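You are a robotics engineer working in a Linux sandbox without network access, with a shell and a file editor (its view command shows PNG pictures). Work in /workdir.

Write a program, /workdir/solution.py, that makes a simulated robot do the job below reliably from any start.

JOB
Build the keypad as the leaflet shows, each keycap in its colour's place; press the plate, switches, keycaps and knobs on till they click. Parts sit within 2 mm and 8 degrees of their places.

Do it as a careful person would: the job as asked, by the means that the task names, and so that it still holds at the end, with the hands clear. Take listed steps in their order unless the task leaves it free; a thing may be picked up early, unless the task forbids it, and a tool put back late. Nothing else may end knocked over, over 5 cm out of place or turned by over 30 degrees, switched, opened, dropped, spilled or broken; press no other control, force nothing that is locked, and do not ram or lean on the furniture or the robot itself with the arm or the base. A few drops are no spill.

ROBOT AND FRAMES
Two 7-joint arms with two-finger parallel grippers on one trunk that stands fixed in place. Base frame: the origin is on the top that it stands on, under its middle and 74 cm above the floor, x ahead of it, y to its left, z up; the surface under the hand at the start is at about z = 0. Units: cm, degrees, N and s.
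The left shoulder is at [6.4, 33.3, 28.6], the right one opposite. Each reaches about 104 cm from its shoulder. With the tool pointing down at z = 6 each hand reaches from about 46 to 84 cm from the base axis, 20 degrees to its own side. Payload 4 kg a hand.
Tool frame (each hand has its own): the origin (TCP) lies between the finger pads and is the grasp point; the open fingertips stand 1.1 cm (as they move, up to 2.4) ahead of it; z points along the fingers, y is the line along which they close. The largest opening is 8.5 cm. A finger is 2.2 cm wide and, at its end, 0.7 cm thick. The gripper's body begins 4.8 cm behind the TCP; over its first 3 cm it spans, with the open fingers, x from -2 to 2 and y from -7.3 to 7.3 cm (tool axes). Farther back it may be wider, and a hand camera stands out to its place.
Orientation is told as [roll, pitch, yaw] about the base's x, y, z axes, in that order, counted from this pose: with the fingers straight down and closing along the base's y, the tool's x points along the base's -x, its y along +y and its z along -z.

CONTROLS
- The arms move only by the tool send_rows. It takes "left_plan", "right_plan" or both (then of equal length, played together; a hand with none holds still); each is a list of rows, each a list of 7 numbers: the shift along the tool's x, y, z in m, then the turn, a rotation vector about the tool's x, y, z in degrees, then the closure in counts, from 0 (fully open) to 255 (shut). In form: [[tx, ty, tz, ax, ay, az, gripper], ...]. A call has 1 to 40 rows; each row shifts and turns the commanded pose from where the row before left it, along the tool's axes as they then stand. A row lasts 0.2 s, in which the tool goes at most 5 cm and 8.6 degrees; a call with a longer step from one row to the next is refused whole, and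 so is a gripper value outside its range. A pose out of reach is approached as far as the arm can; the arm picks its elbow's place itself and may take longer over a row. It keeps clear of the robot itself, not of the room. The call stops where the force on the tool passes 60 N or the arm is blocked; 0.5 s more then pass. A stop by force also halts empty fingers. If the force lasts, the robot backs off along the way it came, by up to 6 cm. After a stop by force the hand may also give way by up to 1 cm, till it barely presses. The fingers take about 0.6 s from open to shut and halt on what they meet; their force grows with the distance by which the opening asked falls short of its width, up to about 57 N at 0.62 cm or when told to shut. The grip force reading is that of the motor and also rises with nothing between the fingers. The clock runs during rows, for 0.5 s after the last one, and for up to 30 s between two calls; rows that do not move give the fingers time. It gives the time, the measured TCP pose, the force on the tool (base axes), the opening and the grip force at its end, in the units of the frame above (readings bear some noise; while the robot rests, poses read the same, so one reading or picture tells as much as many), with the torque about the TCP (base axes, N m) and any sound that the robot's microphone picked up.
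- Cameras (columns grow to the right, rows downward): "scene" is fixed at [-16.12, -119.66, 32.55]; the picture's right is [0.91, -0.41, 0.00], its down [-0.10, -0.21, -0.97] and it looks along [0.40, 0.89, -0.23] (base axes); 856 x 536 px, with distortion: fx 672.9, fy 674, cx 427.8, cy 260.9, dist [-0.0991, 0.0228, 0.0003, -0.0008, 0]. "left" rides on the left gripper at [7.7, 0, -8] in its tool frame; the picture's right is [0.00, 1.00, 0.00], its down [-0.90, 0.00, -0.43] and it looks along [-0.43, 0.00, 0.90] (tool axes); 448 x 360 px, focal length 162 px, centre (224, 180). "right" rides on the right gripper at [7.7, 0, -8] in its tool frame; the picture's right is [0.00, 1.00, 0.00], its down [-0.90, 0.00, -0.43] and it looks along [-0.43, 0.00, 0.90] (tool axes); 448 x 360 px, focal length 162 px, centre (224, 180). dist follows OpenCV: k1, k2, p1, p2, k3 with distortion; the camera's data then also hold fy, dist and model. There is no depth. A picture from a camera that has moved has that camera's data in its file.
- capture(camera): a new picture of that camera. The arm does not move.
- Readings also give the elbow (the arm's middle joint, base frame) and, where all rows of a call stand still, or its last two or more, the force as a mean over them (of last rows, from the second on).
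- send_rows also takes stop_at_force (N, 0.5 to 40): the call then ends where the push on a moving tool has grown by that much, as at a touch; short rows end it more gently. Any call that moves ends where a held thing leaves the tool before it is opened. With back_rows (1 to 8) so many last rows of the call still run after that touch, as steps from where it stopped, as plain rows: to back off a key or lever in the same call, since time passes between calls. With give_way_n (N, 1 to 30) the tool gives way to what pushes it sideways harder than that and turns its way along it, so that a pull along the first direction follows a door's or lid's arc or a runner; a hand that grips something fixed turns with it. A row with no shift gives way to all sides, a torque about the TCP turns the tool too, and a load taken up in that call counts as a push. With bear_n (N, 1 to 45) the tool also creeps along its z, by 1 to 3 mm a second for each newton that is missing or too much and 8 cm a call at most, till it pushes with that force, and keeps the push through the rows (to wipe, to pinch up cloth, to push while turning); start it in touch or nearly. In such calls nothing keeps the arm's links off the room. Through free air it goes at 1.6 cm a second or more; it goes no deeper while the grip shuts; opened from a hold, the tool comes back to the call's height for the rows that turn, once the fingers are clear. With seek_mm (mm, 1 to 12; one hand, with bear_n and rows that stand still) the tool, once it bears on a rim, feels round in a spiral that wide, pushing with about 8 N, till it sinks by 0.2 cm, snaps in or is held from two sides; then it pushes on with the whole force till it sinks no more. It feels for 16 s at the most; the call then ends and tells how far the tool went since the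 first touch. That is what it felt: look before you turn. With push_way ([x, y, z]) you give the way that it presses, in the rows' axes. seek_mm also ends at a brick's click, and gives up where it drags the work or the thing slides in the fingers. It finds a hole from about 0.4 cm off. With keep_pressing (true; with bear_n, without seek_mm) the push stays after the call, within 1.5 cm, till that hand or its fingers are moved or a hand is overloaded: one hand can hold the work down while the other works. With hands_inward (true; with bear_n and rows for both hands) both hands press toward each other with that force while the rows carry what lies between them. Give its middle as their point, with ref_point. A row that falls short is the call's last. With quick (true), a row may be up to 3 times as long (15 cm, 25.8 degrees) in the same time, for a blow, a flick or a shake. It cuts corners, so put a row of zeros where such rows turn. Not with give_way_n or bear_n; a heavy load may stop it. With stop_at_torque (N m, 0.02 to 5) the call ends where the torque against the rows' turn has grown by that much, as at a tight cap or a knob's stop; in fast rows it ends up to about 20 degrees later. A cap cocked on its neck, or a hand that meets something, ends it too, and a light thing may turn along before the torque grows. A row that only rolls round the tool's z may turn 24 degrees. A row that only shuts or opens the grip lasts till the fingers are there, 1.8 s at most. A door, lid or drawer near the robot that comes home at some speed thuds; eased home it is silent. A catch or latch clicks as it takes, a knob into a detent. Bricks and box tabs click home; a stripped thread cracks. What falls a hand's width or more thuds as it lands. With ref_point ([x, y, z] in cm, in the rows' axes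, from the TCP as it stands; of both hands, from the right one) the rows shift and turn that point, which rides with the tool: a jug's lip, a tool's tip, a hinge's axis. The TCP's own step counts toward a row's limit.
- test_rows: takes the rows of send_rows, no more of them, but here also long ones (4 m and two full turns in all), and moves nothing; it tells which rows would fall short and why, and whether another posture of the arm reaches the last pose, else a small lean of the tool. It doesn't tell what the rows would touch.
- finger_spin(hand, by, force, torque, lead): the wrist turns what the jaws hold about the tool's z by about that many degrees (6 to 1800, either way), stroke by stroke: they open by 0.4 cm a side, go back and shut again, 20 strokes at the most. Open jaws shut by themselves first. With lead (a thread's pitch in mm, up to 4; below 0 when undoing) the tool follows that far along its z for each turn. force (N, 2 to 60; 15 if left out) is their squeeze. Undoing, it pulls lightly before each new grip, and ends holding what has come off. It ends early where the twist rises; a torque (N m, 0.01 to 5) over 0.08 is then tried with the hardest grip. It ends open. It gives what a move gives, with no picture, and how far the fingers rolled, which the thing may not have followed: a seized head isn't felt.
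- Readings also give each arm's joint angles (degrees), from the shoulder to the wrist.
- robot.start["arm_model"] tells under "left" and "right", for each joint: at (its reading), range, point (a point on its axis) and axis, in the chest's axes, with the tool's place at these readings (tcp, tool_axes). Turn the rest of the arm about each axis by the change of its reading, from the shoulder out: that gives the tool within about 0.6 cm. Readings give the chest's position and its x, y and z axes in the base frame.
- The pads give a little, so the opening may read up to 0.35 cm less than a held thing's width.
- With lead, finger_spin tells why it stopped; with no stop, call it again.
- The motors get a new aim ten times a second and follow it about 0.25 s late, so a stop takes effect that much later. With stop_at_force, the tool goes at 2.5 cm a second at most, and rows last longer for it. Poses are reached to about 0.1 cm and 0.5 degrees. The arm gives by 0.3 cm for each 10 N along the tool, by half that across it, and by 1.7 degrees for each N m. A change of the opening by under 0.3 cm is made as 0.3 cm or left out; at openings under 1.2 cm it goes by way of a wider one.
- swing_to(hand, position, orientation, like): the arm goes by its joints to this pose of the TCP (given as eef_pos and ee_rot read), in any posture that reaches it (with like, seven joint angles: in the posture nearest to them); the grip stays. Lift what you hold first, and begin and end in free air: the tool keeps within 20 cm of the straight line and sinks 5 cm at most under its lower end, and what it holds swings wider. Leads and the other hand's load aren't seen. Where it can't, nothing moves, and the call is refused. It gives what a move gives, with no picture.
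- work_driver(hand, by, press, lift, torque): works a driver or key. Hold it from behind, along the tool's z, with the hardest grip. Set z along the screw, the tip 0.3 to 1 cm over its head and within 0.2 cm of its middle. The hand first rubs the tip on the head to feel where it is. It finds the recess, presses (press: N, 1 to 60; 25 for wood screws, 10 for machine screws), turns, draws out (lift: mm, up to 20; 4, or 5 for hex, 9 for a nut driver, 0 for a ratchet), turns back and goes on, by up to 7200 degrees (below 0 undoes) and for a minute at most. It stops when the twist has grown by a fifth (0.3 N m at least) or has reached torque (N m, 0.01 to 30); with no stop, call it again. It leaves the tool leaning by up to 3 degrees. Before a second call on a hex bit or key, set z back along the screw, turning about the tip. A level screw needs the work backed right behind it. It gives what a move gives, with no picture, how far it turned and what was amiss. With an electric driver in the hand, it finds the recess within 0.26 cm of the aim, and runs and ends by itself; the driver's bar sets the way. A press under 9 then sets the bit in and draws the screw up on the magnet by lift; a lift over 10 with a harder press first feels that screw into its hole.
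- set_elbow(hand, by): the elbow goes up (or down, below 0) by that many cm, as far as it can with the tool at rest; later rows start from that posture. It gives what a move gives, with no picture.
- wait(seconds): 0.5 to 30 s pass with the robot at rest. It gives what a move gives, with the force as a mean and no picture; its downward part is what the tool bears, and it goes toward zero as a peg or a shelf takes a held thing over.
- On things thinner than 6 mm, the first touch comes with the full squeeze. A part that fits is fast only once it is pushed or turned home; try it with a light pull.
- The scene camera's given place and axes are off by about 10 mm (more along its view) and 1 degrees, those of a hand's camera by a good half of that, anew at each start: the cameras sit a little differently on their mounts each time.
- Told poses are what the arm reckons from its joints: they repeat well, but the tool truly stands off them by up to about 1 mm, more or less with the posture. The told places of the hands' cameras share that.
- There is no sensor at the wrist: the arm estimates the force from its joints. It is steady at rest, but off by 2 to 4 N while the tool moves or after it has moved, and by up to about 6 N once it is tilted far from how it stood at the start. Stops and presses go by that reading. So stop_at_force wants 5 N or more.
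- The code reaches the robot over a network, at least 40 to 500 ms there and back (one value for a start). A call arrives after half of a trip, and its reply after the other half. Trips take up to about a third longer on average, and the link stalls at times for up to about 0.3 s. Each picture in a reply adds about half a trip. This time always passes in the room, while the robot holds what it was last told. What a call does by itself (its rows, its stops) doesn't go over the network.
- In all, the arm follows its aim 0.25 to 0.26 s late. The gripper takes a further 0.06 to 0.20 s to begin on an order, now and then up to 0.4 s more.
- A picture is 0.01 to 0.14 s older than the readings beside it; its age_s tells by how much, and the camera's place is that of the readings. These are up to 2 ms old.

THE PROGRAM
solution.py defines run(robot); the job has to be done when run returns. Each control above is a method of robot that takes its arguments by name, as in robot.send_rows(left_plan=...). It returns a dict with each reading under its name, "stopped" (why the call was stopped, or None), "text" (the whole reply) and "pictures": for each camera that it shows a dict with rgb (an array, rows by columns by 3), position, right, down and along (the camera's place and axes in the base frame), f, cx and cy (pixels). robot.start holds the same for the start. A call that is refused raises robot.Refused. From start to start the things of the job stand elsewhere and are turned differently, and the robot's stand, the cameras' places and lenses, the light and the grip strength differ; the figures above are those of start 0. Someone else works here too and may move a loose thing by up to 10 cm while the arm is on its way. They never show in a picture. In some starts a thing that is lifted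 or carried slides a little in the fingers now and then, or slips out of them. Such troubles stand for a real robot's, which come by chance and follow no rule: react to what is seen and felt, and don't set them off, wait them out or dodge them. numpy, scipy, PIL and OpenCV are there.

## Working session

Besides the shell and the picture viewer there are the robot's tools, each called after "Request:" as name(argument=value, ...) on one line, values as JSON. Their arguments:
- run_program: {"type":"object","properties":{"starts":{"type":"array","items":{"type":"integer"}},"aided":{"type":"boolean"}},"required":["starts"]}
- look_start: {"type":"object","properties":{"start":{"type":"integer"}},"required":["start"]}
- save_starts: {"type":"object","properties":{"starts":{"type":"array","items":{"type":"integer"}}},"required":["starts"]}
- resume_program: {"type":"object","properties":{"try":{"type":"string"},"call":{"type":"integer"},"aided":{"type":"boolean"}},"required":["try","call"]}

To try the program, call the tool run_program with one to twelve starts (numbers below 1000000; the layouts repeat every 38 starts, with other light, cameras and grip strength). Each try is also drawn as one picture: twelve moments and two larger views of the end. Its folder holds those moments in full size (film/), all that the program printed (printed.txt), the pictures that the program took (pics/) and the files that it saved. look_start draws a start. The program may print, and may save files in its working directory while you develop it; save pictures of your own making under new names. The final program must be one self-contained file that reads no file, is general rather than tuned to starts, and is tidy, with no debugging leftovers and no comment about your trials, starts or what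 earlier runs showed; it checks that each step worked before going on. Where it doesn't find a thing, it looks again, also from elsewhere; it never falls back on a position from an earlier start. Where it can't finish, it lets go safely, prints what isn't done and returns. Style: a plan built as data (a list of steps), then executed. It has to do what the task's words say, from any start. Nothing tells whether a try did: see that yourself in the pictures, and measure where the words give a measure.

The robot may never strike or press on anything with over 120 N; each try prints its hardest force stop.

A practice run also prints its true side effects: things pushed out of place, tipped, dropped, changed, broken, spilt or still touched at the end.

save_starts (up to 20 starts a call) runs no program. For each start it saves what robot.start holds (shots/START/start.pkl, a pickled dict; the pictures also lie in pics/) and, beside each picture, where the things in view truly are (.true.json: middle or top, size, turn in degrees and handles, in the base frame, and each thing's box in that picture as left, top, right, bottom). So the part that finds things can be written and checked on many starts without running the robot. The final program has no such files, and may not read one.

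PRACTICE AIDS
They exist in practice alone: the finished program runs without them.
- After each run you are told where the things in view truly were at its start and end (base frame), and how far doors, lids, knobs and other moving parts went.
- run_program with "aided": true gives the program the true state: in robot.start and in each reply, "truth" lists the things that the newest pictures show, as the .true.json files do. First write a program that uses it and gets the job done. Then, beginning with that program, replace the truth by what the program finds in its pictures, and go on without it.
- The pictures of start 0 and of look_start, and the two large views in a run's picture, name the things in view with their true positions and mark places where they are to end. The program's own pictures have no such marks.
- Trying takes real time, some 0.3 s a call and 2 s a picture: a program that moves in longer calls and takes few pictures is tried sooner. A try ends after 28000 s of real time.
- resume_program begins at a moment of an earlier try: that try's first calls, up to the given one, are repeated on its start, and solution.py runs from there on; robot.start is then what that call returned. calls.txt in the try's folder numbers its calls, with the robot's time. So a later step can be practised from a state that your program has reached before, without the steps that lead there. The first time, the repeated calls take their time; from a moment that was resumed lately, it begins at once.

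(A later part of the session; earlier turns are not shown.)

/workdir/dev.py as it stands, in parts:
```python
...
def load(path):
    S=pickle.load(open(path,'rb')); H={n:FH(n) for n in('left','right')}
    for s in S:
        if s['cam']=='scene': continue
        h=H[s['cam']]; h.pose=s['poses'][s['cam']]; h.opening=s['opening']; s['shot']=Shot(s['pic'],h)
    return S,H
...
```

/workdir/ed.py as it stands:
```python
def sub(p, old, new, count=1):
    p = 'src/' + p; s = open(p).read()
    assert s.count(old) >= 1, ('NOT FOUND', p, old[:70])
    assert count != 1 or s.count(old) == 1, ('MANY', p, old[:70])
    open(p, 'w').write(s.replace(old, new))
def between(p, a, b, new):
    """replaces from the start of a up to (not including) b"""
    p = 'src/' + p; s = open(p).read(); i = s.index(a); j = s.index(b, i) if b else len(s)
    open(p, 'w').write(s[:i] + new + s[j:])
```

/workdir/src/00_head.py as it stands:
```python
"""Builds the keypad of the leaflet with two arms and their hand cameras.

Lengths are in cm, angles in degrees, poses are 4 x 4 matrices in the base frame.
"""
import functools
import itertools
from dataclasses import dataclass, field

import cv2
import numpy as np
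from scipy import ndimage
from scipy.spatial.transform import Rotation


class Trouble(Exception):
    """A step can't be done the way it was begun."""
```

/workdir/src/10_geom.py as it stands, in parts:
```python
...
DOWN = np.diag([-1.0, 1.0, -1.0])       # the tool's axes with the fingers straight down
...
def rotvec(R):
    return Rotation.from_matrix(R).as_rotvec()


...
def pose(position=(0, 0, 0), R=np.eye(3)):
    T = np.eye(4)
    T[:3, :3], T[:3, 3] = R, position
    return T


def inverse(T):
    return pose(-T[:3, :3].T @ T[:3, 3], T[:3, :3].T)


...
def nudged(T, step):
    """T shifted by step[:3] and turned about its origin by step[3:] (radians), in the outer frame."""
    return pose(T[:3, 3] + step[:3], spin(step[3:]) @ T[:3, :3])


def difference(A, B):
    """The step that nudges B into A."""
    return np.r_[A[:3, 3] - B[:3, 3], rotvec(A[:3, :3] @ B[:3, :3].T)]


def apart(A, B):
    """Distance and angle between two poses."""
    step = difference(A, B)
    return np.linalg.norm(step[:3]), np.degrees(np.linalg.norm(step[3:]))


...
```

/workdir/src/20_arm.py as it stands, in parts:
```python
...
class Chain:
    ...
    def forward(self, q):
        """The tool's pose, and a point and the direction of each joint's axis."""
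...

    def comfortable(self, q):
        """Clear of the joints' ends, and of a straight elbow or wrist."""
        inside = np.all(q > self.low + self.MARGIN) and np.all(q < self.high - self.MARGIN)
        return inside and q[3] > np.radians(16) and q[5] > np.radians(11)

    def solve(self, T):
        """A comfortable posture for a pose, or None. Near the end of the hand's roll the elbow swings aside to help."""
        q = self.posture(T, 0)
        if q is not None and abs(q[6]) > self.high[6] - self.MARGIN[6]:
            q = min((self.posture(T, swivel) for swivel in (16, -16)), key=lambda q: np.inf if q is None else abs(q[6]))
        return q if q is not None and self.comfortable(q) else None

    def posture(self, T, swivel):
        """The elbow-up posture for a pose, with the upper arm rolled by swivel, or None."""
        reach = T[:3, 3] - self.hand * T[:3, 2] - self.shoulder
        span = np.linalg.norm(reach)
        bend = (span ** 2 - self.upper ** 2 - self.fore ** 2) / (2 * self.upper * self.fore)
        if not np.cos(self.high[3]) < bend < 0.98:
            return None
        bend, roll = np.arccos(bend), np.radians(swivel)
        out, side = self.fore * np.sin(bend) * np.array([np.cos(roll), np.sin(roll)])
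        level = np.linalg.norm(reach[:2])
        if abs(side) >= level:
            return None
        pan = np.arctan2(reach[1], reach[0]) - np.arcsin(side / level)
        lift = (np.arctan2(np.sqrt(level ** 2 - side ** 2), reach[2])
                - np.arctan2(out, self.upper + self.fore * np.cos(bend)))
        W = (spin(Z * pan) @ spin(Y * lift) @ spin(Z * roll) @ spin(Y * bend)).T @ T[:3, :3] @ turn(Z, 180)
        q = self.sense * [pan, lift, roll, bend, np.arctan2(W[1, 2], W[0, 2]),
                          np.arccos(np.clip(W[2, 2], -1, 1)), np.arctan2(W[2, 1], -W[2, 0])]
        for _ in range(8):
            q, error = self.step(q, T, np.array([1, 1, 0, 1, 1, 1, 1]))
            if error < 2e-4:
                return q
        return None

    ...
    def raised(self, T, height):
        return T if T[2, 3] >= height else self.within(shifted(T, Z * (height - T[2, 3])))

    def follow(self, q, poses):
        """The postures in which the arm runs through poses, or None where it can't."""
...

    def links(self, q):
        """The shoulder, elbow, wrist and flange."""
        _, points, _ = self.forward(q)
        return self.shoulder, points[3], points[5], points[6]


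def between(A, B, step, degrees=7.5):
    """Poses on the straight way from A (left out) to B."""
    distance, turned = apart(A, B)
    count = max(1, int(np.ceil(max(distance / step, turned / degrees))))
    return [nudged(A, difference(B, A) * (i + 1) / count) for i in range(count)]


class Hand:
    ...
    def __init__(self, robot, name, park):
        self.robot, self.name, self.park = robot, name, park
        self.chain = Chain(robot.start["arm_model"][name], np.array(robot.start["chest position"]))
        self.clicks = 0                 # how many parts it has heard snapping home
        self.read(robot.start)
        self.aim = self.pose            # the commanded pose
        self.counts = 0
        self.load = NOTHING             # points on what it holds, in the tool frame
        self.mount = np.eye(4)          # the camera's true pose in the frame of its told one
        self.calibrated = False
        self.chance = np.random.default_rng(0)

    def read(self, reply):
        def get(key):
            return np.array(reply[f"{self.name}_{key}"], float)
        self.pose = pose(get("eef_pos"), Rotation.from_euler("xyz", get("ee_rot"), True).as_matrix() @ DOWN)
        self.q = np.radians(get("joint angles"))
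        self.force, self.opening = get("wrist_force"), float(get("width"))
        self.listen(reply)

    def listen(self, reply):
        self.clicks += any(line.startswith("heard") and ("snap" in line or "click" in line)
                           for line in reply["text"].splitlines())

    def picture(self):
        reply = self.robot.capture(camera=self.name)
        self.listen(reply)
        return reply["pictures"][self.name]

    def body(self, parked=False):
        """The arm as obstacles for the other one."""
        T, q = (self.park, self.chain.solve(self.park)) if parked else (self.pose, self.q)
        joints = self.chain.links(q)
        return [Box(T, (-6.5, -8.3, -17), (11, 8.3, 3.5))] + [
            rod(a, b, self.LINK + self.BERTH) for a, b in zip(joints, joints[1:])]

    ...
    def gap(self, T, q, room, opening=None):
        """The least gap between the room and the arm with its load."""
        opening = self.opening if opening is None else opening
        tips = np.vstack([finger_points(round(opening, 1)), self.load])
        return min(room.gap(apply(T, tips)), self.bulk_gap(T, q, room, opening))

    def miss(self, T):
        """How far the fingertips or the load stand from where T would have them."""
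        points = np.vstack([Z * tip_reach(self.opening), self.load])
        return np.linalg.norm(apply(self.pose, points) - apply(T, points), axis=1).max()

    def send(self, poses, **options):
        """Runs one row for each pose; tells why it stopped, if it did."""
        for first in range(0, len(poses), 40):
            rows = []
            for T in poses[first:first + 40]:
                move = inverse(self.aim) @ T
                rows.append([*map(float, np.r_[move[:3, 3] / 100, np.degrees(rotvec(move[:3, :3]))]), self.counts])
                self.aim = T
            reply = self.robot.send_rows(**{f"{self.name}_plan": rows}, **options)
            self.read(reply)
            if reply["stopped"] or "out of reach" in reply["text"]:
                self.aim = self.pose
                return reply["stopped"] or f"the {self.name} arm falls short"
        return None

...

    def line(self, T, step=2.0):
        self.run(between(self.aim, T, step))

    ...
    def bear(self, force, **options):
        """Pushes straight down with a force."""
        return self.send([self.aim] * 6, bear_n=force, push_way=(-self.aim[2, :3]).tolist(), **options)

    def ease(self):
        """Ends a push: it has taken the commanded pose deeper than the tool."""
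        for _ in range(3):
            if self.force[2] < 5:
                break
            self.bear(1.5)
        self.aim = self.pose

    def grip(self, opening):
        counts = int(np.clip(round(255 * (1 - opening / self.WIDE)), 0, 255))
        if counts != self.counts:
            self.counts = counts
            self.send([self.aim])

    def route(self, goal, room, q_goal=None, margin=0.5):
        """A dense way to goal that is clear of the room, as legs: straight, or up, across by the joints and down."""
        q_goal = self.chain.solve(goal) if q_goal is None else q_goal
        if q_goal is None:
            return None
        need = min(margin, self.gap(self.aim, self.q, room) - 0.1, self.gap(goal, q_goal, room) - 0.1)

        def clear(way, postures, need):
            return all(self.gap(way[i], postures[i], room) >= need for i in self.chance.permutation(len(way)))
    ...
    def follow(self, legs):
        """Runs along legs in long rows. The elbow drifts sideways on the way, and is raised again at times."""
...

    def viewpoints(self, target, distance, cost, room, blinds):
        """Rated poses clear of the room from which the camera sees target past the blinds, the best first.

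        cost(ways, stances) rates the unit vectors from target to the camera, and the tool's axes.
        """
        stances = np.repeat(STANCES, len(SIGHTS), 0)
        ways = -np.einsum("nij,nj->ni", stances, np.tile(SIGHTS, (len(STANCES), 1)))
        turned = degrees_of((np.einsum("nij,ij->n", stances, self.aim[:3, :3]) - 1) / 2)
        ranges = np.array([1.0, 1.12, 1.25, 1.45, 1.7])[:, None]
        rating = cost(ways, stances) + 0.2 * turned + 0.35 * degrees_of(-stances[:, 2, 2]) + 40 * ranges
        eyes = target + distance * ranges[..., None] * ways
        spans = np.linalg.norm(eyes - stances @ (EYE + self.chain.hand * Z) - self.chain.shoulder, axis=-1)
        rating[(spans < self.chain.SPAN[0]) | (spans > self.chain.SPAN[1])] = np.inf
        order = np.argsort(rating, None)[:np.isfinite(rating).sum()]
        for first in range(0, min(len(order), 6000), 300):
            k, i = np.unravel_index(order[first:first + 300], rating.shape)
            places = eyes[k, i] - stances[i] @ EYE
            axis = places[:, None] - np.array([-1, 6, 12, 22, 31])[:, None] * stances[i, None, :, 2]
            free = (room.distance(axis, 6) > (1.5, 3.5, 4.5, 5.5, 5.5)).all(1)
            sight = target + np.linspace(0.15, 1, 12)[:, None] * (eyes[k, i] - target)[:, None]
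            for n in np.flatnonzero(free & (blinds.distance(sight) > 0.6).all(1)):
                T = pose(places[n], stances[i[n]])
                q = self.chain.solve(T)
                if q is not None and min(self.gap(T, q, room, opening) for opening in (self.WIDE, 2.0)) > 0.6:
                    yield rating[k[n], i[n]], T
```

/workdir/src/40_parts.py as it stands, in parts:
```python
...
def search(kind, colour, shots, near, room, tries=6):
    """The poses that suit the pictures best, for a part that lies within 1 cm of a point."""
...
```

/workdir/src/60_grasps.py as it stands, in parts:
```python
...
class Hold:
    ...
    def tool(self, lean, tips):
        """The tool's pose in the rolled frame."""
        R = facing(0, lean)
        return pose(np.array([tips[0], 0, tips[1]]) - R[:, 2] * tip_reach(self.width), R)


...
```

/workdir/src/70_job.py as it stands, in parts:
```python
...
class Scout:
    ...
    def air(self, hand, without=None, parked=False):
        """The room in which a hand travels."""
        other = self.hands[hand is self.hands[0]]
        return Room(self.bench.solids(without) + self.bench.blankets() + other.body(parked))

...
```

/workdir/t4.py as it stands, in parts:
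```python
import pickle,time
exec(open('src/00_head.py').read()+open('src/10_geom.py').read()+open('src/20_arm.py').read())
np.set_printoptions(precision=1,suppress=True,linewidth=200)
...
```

```bash
cd /workdir && n=$(grep "no free way" runs/021_start4/log.txt | awk '{print $1}'); ./lg 021_start4 $((n-22)) $((n+16)) 200; sed -n 1,12p runs/022_start7/printed.txt | cut -c1-200
```

```text
 625 1220.5 feel = True off [0.05 0. 0.23] F [2.1 -0.2 -0.7] w 1.81 
 626 1222.3 bear = 10 {} tip [21.81 -48.32 3.89] F [1.5 0.9 10.2] w 1.81 
 627 1224.0 ! send_rows heard: snap
 627 1224.0 bear = 16 {} tip [21.79 -48.28 3.79] F [0.5 2. 15.5] w 1.81 
 632 1229.0 sight_keypad = [21.75 -43.02 1.04] y-0.02 match 1.00 
 632 1229.0 measure = [21.75 -48.25 4.09] t2 y91 err [-0.05 -0.05 -0.02] t0 y1.0 | moved [0.01 -0.03 0.02 0.23 -2.41 1.29] | gains [4.2 1.8] 
 632 1229.0 fit =========== knob at +8.2
 637 1238.4 inspect = True right [34.88 -14.08 1.85] t0 y1 err [-0.02 0.02 -0.06] t0 y-170.0 
 637 1238.4 take right open 3.0 [34.82 -14.3 3.8 ] y76 l25 s0 -> [21.87 -35.01 6.35] y120 l25 s0 SEAT
 641 1252.7 measure = [34.88 -14.1 1.85] t1 y76 err [-0.02 0. -0.06] t0 y-170.0 | moved [0. -0.02 0. 0.53 -0.03 0.13] | gains [3. 3.] 
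 643 1256.3 feel = False off [-0. -0.06 -0.01] F [0.5 -0.2 -1. ] w 3.08 
 645 1258.8 take = opening 2.00 
 645 1258.8 route = NONE to [26.4 -35.06 8.34] y120 l25 s-0 
 645 1258.8 TROUBLE in travel the right hand finds no free way 
 645 1258.8 recover 
 647 1260.9 lay_down [34.88 -14.08 1.85]
 650 1269.0 feel = False off [0.01 0.04 0.09] F [1.2 -1. -0.2] w 2.00 
 658 1281.9 inspect = True right [34.85 -14.04 1.85] t0 y4 err [-0.05 0.06 -0.06] t0 y-170.0 
 658 1281.9 take right open 3.0 [34.93 -14.26 3.8 ] y109 l25 s0 -> [21.87 -35.01 6.35] y120 l25 s0 SEAT
dq 189 dist 11 dt 10.2 qerr 0.6 err [ 0.02 -0.02 -0.02 -0.1   0.1  -0.1 ] None
t: 21.8
left_eef_pos: [29.02, -10.02, 25.98]
left_ee_rot: [0.1, -0.1, 179.9]
left_wrist_force: [-0.5, 0.9, 0.8]
left_ft_torque: [-0.22, 0.08, 0.05]
left_width: 8.51
left_grip_force: 0.0
left_joint angles: [62.0, 26.5, 0.6, 80.8, -0.4, 72.8, -61.3]
left_elbow: 
dq 6 dist 1 dt 1.0 qerr 1.7 err [-0.05 -0.    0.   -0.1  -0.01  0.  ] None
dq 91 dist 6 dt 5.3 qerr 2.4 err [ 0.01 -0.   -0.04  0.1  -0.   -0.3 ] None
```

```bash
cd /workdir && cat > t39.py <<'E'
import pickle,glob,sys,numpy as np
for d in sorted(glob.glob('runs/'+sys.argv[1])):
    try: S=pickle.load(open(d+'/shots.pkl','rb'))
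    except Exception: continue
    seen={}; out=[]
    for k,s in enumerate(S):
        for t in s['truth']:
            c=np.array(t['centre']); L=seen.setdefault(t['name'],[])
            if all(np.linalg.norm(c-o)>.5 for o in L):
                L.append(c)
                onpad=abs(c[0]-21.7)<1 and c[2]>2.2 and t['name']!='keypad case'
                if k>3 and not onpad and s['tag'] not in('beside',) and len(L)>{'key switch':6,'square keycap':6,'encoder knob':2}.get(t['name'],1): out.append((s['call'],t['name'][-6:],c.round(1).tolist(),s['tag'][:7]))
    print(d,[o for o in out if o[1] not in('switch','keycap','r knob')], len(out))
    # small parts that vanish from their place without having been taken
    log=open(d+'/log.txt').read()
    print('   ',[l.split('inspect = ')[1][:60] for l in log.splitlines() if 'inspect = False' in l][:4])
E
./py t39.py '0[12][0-9]_start*' | grep -A1 "019\|020\|021"
```

```text
Traceback (most recent call last):
  File "/workdir/t39.py", line 15, in <module>
    log=open(d+'/log.txt').read()
        ~~~~^^^^^^^^^^^^^^
FileNotFoundError: [Errno 2] No such file or directory: 'runs/010_start0/log.txt'
```

```bash
cd /workdir && ./py t39.py '019*'; ./py t39.py '021*' | cut -c1-330; cat > t40.py <<'E'
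import pickle,glob,sys,numpy as np,re
# small parts whose true place changed although no hand had come for them
for d in sorted(glob.glob('runs/'+sys.argv[1])):
    S=pickle.load(open(d+'/shots.pkl','rb')); log=open(d+'/log.txt').read().splitlines()
    takes=[(int(l.split()[0]),np.array(re.search(r'\[(.*?)\]',l)[1].split(),float),np.array(re.search(r'-> \[(.*?)\]',l)[1].split(),float)) for l in log if re.search(r' take (left|right)',l)]
    seen={}; out=[]
    for s in S:
        for t in s['truth']:
            if t['name'] not in('key switch','square keycap','encoder knob'): continue
            c=np.array(t['centre']); L=seen.setdefault(t['name'],[])
            if all(np.linalg.norm(c-o)>.5 for o in L):
                L.append(c)
                if len(L)>(2 if 'knob' in t['name'] else 6) and c[2]<2.6 and not any(k<s['call'] and min(np.linalg.norm((c-a)[:2]),np.linalg.norm((c-b)[:2]))<3 for k,a,b in takes): out.append((s['call'],t['name'][-6:],c.round(1).tolist()))
    print(d,out)
E
./py t40.py '021*'
```

```text
runs/019_start0 [] 6
    ['False right [ 13.17 -16.86   0.75] t116 y-137 TRUE err [5.17']
runs/019_start23 [] 1
    []
runs/021_start1 [(764, 'd plug', [16.4, 20.8, 0.7], 'inspect')] 9
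    ['False right [ 27.32 -51.87   0.55] t0 y-81 TRUE err [ 1.62  ']
runs/021_start2 [(332, ' board', [24.1, -40.1, 3.8], 'inspect'), (332, ' plate', [24.0, -40.2, 2.9], 'inspect'), (334, ' board', [26.5, -40.1, 1.1], 'inspect'), (337, 'd case', [23.9, -40.2, 2.2], 'take')] 19
    []
runs/021_start23 [] 0
    []
runs/021_start3 [] 1
    ['False left [27.78 -1.54  1.65] t0 y0 (8s)', 'False left [25.28 -2.04  1.15] t0 y0 (8s)', 'False left [28.29 -4.03  1.15] t0 y0 (8s)', 'False right [ 29.4  -78.78   3.25] t0 y0 (6s)']
runs/021_start4 [] 2
    []
runs/021_start5 [(271, ' board', [22.7, -38.9, 3.5], 'inspect'), (271, ' plate', [22.7, -38.9, 2.6], 'inspect'), (292, ' board', [26.5, -39.1, 1.1], 'inspect'), (295, 'd case', [22.7, -38.9, 1.9], 'take')] 17
    []
runs/021_start6 [] 3
    []
runs/021_start7 [] 1
    ['False right [43.86  4.02  2.36] t142 y125 TRUE err [22.16 41', 'False left [ 42.56 -20.13   3.23] t163 y81 TRUE err [20.86 1', 'False left [ 44.31 -20.28   2.13] t164 y81 TRUE err [22.61 1', 'False right [20.51 -1.31  1.26] t37 y-74 TRUE err [-1.19 36.']
runs/021_start1 [(670, 'keycap', [25.7, -53.5, 2.2])]
runs/021_start2 [(35, 'keycap', [18.1, -59.5, 1.6]), (311, 'switch', [27.4, -28.5, 1.7]), (332, 'switch', [38.6, -20.6, 0.8]), (332, 'keycap', [29.4, -37.4, 1.6]), (332, 'keycap', [28.3, -62.8, 1.6]), (332, 'keycap', [17.8, -44.1, 1.6]), (332, 'keycap', [18.5, -56.3, 1.6]), (332, 'keycap', [16.5, -65.7, 1.6]), (332, 'r knob', [27.8, -8.6, 1.9])]
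runs/021_start23 []
runs/021_start3 []
runs/021_start4 []
runs/021_start5 [(58, 'switch', [27.0, -18.9, 1.8]), (271, 'keycap', [24.8, -66.4, 1.5]), (271, 'keycap', [27.5, -51.1, 1.5]), (271, 'keycap', [28.1, -30.7, 1.5]), (271, 'r knob', [15.5, -40.4, 0.9]), (334, 'keycap', [16.5, -64.7, 1.6]), (379, 'keycap', [18.0, -74.9, 0.6])]
runs/021_start6 []
runs/021_start7 []
```

```bash
cd /workdir && cat > t41.py <<'E'
import pickle,glob,sys,numpy as np,re
for d in sys.argv[1:]:
    S=pickle.load(open(glob.glob('runs/'+d)[0]+'/shots.pkl','rb'))
    rec={}
    for s in S:
        if s['call']>100: break
        for t in s['truth']:
            if t['name'] in('key switch','square keycap','encoder knob'):
                rec.setdefault((t['name'],tuple(np.round(t['centre'],1))),[]).append(s['call'])
    for n,k in (('key switch',6),('square keycap',6),('encoder knob',2)):
        L={p:c for (m,p),c in rec.items() if m==n}
        if len(L)>k: print(d,n,[(list(map(float,p)),c[0],c[-1]) for p,c in L.items()])
    if d[-1] in '25': print([(s['call'],s['cam'][0],s['pose'][:3,3].round().astype(int).tolist()) for s in S if 22<s['call']<62])
E
./py t41.py 021_start2 021_start5 019_start0 021_start7 021_start3; grep -n "inspect = False" runs/021_start7/log.txt runs/019_start0/log.txt | cut -c1-140; grep -m1 take_stock runs/021_start7/log.txt | cut -c1-500
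```

```text
021_start2 square keycap [([28.2, -40.1, 1.6], 7, 97), ([28.0, -65.6, 1.6], 7, 97), ([31.9, -77.5, 0.6], 7, 97), ([16.7, -47.4, 1.6], 7, 97), ([27.1, -57.8, 1.6], 7, 30), ([16.4, -68.9, 1.6], 7, 97), ([18.1, -59.5, 1.6], 35, 97)]
[(25, 'r', [27, -25, 10]), (27, 'r', [27, -43, 8]), (30, 'r', [38, -55, 15]), (35, 'r', [27, -61, 8]), (37, 'r', [15, -55, 13]), (39, 'r', [15, -70, 13]), (41, 'r', [15, -85, 13]), (47, 'l', [20, -2, 13]), (49, 'l', [20, -16, 13]), (51, 'l', [26, -30, 13]), (53, 'l', [33, -33, 10]), (55, 'l', [28, -23, 8]), (57, 'l', [23, -29, 8])]
021_start5 key switch [([37.4, -15.0, 0.7], 7, 100), ([28.7, -15.4, 1.9], 7, 100), ([26.3, -22.0, 1.9], 7, 56), ([28.4, -9.3, 0.9], 7, 100), ([26.9, -42.0, 1.9], 7, 100), ([10.2, -25.3, 0.8], 7, 100), ([27.0, -18.9, 1.8], 58, 100)]
[(24, 'r', [38, -35, 15]), (28, 'r', [28, -26, 10]), (30, 'r', [28, -44, 8]), (33, 'r', [38, -56, 15]), (39, 'r', [28, -62, 8]), (41, 'r', [16, -55, 13]), (43, 'r', [16, -71, 13]), (45, 'r', [16, -85, 13]), (50, 'l', [20, -2, 13]), (52, 'l', [20, -16, 13]), (54, 'l', [26, -30, 13]), (56, 'l', [33, -33, 9]), (58, 'l', [28, -23, 8]), (60, 'l', [23, -29, 8])]
021_start7 key switch [([34.0, -9.4, 0.9], 7, 97), ([25.9, -26.0, 1.9], 7, 83), ([16.8, -44.5, 1.9], 7, 97), ([28.1, -15.5, 1.9], 7, 97), ([27.2, -11.7, 1.9], 7, 97), ([12.1, -49.0, 0.7], 7, 97), ([25.9, -26.1, 1.9], 94, 97)]
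runs/021_start7/log.txt:148: 308  571.0    inspect = False right [43.86  4.02  2.36] t142 y125 TRUE err [22.16 41.82 -0.64] t0 y-180.0 (11s)
runs/021_start7/log.txt:153: 324  604.1    inspect = False left [ 42.56 -20.13   3.23] t163 y81 TRUE err [20.86 17.67  0.23] t0 y-180.0 (10s
runs/021_start7/log.txt:157: 341  634.5    inspect = False left [ 44.31 -20.28   2.13] t164 y81 TRUE err [22.61 17.52 -0.87] t0 y-180.0 (13s
runs/021_start7/log.txt:273: 535  991.3    inspect = False right [20.51 -1.31  1.26] t37 y-74 TRUE err [-1.19 36.49 -2.85] t0 y-179.0 (4s)
runs/019_start0/log.txt:164: 322  626.0    inspect = False right [ 13.17 -16.86   0.75] t116 y-137 TRUE err [5.17 4.94 0.05] t118 y42.0 (14s
  70  137.5   take_stock = ci[ 31 -30   0] pl[ 31 -56   0] sw[ 26 -26  26] sw[ 28 -15   2] yellow[ 28 -60   3] kn[ 20 -13   1] sw[ 17 -44   1] kn[ 36 -67   1] red[ 33 -73   0] blue[ 29 -69   0] sw[ 27 -12   2] green[ 29 -75   1] purple[ 24 -73   3] sw[34 -9  4] orange[ 18 -71   2] sw[ 12 -49 105] sw[ 44 -20 164] sw[ 44   4 142] sw[ 43 -20 163] (61s)
```

```bash
cd /workdir && cp -r src tmp/src_ctx5 && cat > e1.py <<'E'
from ed import *
A='20_arm.py'
between(A,'    def comfortable(self, q):','    def posture(self, T, swivel):','''    def comfortable(self, q):
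        """Clear of the joints' ends, and of a straight elbow or wrist."""
        inside = np.all(q > self.low + self.MARGIN) and np.all(q < self.high - self.MARGIN)
        return inside and q[3] > np.radians(16) and abs(q[5]) > np.radians(11)

    def postures(self, T):
        """The comfortable postures for a pose, with the wrist bent either way; at need the elbow swings aside."""
        for swivel in (0, 16, -16):
            q = self.posture(T, swivel)
            if q is None:
                break
            both = np.array([q, q * (1, 1, 1, 1, 1, -1, 1) + (0, 0, 0, 0, np.pi, 0, np.pi)])
            found = list(filter(self.comfortable, (both + np.pi) % (2 * np.pi) - np.pi))
            if found:
                return found
        return []

    def solve(self, T):
        return next(iter(self.postures(T)), None)

''')
sub(A,'''    def links(self, q):''','''    def approaches(self, *poses):
        """The postures in the first of poses from which the arm can go on straight through the others."""
        back = [T for A, B in zip(poses[::-1], poses[-2::-1]) for T in between(A, B, 1.0)]
        ways = (self.follow(q, [poses[-1], *back]) for q in self.postures(poses[-1]))
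        return [way[-1] for way in ways if way]

    def sweep(self, start, end):
        """The postures on the way by the joints from one to another, and the tool's poses in them."""
        postures = np.linspace(start, end, int(np.abs(end - start).max() / np.radians(2.5)) + 2)
        return postures, [self.forward(q)[0] for q in postures]

    def links(self, q):''')
between(A,'    def read(self, reply):','    def body(self, parked=False):','''    def read(self, reply):
        def get(key):
            return np.array(reply[f"{self.name}_{key}"], float)
        self.pose = pose(get("eef_pos"), Rotation.from_euler("xyz", get("ee_rot"), True).as_matrix() @ DOWN)
        self.q = np.radians(get("joint angles"))
        self.force, self.opening = get("wrist_force"), float(get("width"))

    def call(self, control, **arguments):
        try:
            reply = control(**arguments)
        except self.robot.Refused as refusal:
            raise Refusal(str(refusal)) from refusal
        sounds = " ".join(line for line in reply["text"].splitlines() if line.startswith("heard"))
        self.clicks += sounds.count("snap") + sounds.count("click") - sounds.count("pop")
        return reply

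    def picture(self):
        return self.call(self.robot.capture, camera=self.name)["pictures"][self.name]

''')
sub(A,"# how many parts it has heard snapping home","# how many parts it has heard snap home, less those that popped off")
between(A,'    def send(self, poses, **options):','    def line(self, T, step=2.0):','''    def move(self, control, aim, **arguments):
        """Makes a call that takes the commanded pose to aim; tells why it stopped, if it did."""
        reply = self.call(control, **arguments)
        self.read(reply)
        stopped = reply["stopped"] or (f"the {self.name} arm falls short" if "out of reach" in reply["text"] else None)
        self.aim = self.pose if stopped else aim
        if stopped and "left the tool" in stopped:
            raise Trouble("it slips out of the fingers")
        return stopped

    def send(self, poses, **options):
        """Runs one row for each pose; tells why it stopped, if it did."""
        for first in range(0, len(poses), 40):
            some = poses[first:first + 40]
            steps = [inverse(A) @ B for A, B in zip([self.aim] + some, some)]
            rows = [[*np.r_[T[:3, 3] / 100, np.degrees(rotvec(T[:3, :3]))].tolist(), self.counts] for T in steps]
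            stopped = self.move(self.robot.send_rows, some[-1], **{f"{self.name}_plan": rows}, **options)
            if stopped:
                return stopped
        return None

    def land(self, stopped):
        """Ends a move through free air. The arm lands a little at random, so its aim is learnt by halves."""
        if stopped:
            raise Trouble(stopped)
        distance, turned = apart(self.pose, self.aim)
        share = 1.0 if distance > 0.2 or turned > 0.8 else 0.5
        self.aim = nudged(self.aim, share * difference(self.pose, self.aim))

    def run(self, poses):
        self.land(self.send(poses + poses[-1:]))

    def swing(self, q):
        """Goes to a posture by the joints; in halves where the tool's way bows too much for one call."""
        _, way = self.chain.sweep(self.q, q)
        places = np.array([T[:3, 3] for T in way])
        bow = np.linalg.norm(places - np.linspace(places[0], places[-1], len(way)), axis=1).max()
        if bow > 15 or places[:, 2].min() < places[(0, -1), 2].min() - 3.5:
            self.swing((self.q + q) / 2)
            self.swing(q)
            return
        orientation = Rotation.from_matrix(way[-1][:3, :3] @ DOWN).as_euler("xyz", True)
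        try:
            self.land(self.move(self.robot.swing_to, way[-1], hand=self.name, position=places[-1].tolist(),
                                orientation=orientation.tolist(), like=np.degrees(q).tolist()))
        except Refusal:
            self.run([T for A, B in zip([self.aim] + way, way) for T in between(A, B, 3.5)])
        if np.abs(self.q - q).max() > np.radians(30):
            raise Trouble(f"the {self.name} arm takes another posture")

''')
between(A,'    def ease(self):','    def grip(self, opening):','''    def ease(self):
        """Ends a push by stages, so as not to pull: it has taken the commanded pose deeper than the tool."""
        for _ in range(5):
            if self.force[2] < 5:
                break
            self.bear(float(min(max(self.force[2] / 3, 2), 20)))
        self.aim = self.pose

''')
between(A,'    def route(self, goal, room, q_goal=None, margin=0.5):','    def viewpoints(','''    def route(self, room, goal, q_goal, margin=0.5):
        """A way to goal that is clear of the room, or None.

        It goes straight to a pose, on by the joints through some postures, and then straight to goal.
        """
        need = min(margin, self.gap(self.aim, self.q, room) - 0.1, self.gap(goal, q_goal, room) - 0.1)

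        def clear(postures, way, need):
            return all(self.gap(way[i], postures[i], room) >= need for i in self.chance.permutation(len(way)))

        def sweeps(stations, need):
            return all(clear(*self.chain.sweep(a, b), need) for a, b in zip(stations, stations[1:]))

        if np.abs(q_goal - self.q).max() < np.radians(50):
            way = between(self.aim, goal, 1.0, 4.0)
            postures = self.chain.follow(self.q, way)
            if postures and np.abs(postures[-1] - q_goal).max() < np.radians(15) and clear(postures, way, need):
                return self.aim, []
        ends = []
        for height in (7.5, 9.0, 12.0, 16.0, 21.0, 27.0):
            top, over = (self.chain.raised(T, height) for T in (self.aim, goal))
            rise, descent = between(self.aim, top, 1.5), between(goal, over, 1.5)
            up, down = self.chain.follow(self.q, rise), self.chain.follow(q_goal, descent)
            if up and down and clear(up + down, rise + descent, need):
                wanted = min(margin + 0.8, self.gap(top, up[-1], room), self.gap(over, down[-1], room)) - 0.1
                if sweeps([up[-1], down[-1]], wanted):
                    return top, [down[-1]]
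                ends.append((top, up[-1], down[-1], wanted))
        for scatter, (top, up, down, wanted) in zip(np.linspace(5, 35, 150), itertools.cycle(ends)):
            via = up + (down - up) * self.chance.uniform() + self.chance.normal(0, np.radians(scatter), 7)
            via[2] = 0
            if self.chain.comfortable(via) and sweeps([up, via, down], wanted):
                return top, [via, down]
        return None

    def travel(self, room, goal, *onward):
        """Goes to goal, into a posture from which it can go on straight through the onward poses."""
        for q in sorted(self.chain.approaches(goal, *onward), key=lambda q: np.abs(q - self.q).max()):
            route = self.route(room, goal, q)
            if route:
                break
        else:
            raise Refusal(f"the {self.name} hand finds no free way")
        top, stations = route
        if self.miss(top) > 0.3:
            self.line(top, 3.0)
        for q in stations:
            self.swing(q)
        if self.miss(goal) > 0.3 or apart(self.pose, goal)[1] > 1:
            self.line(goal, 3.0)

''')
sub('00_head.py','''    """A step can't be done the way it was begun."""
''','''    """A step can't be done the way it was begun."""


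class Refusal(Trouble):
    """A move can't be made; nothing has moved."""
''')
E
python3 e1.py && grep -n "travel\|route\|\.follow(" src/[5-7]*.py src/z_debug.py
```

```text
src/50_bench.py:331:        """Covers over all that may lie about and over the keypad, for the hands to travel above."""
src/60_grasps.py:149:        postures = hand.chain.follow(q, way)
src/70_job.py:44:        """The room in which a hand travels."""
src/70_job.py:50:            hand.travel(hand.park, self.air(hand))
src/70_job.py:64:            legs = hand.route(T, self.air(hand))
src/70_job.py:66:                hand.follow(legs)
src/70_job.py:264:        hand.travel(self.above(hand, part.pose @ move.grip), self.air(hand))
src/70_job.py:293:        hand.travel(self.above(hand, goal @ move.grip), self.air(hand, part))
src/70_job.py:315:        postures = None if q is None else hand.chain.follow(q, between(over, beside, 1.0))
src/70_job.py:318:        hand.travel(beside, self.air(hand, part), postures[-1])
src/70_job.py:366:        hand.travel(self.above(hand, T), self.air(hand))
src/z_debug.py:79:wrap(Hand, 'travel', None, lambda h, r, T, *a: 'OFF %s' % difference(h.pose, T)[:3] if h.miss(T) > 0.5 else None)
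src/z_debug.py:80:wrap(Hand, 'route', None, lambda h, r, T, *a: 'NONE to %s' % tf(T) if r is None else None)
```

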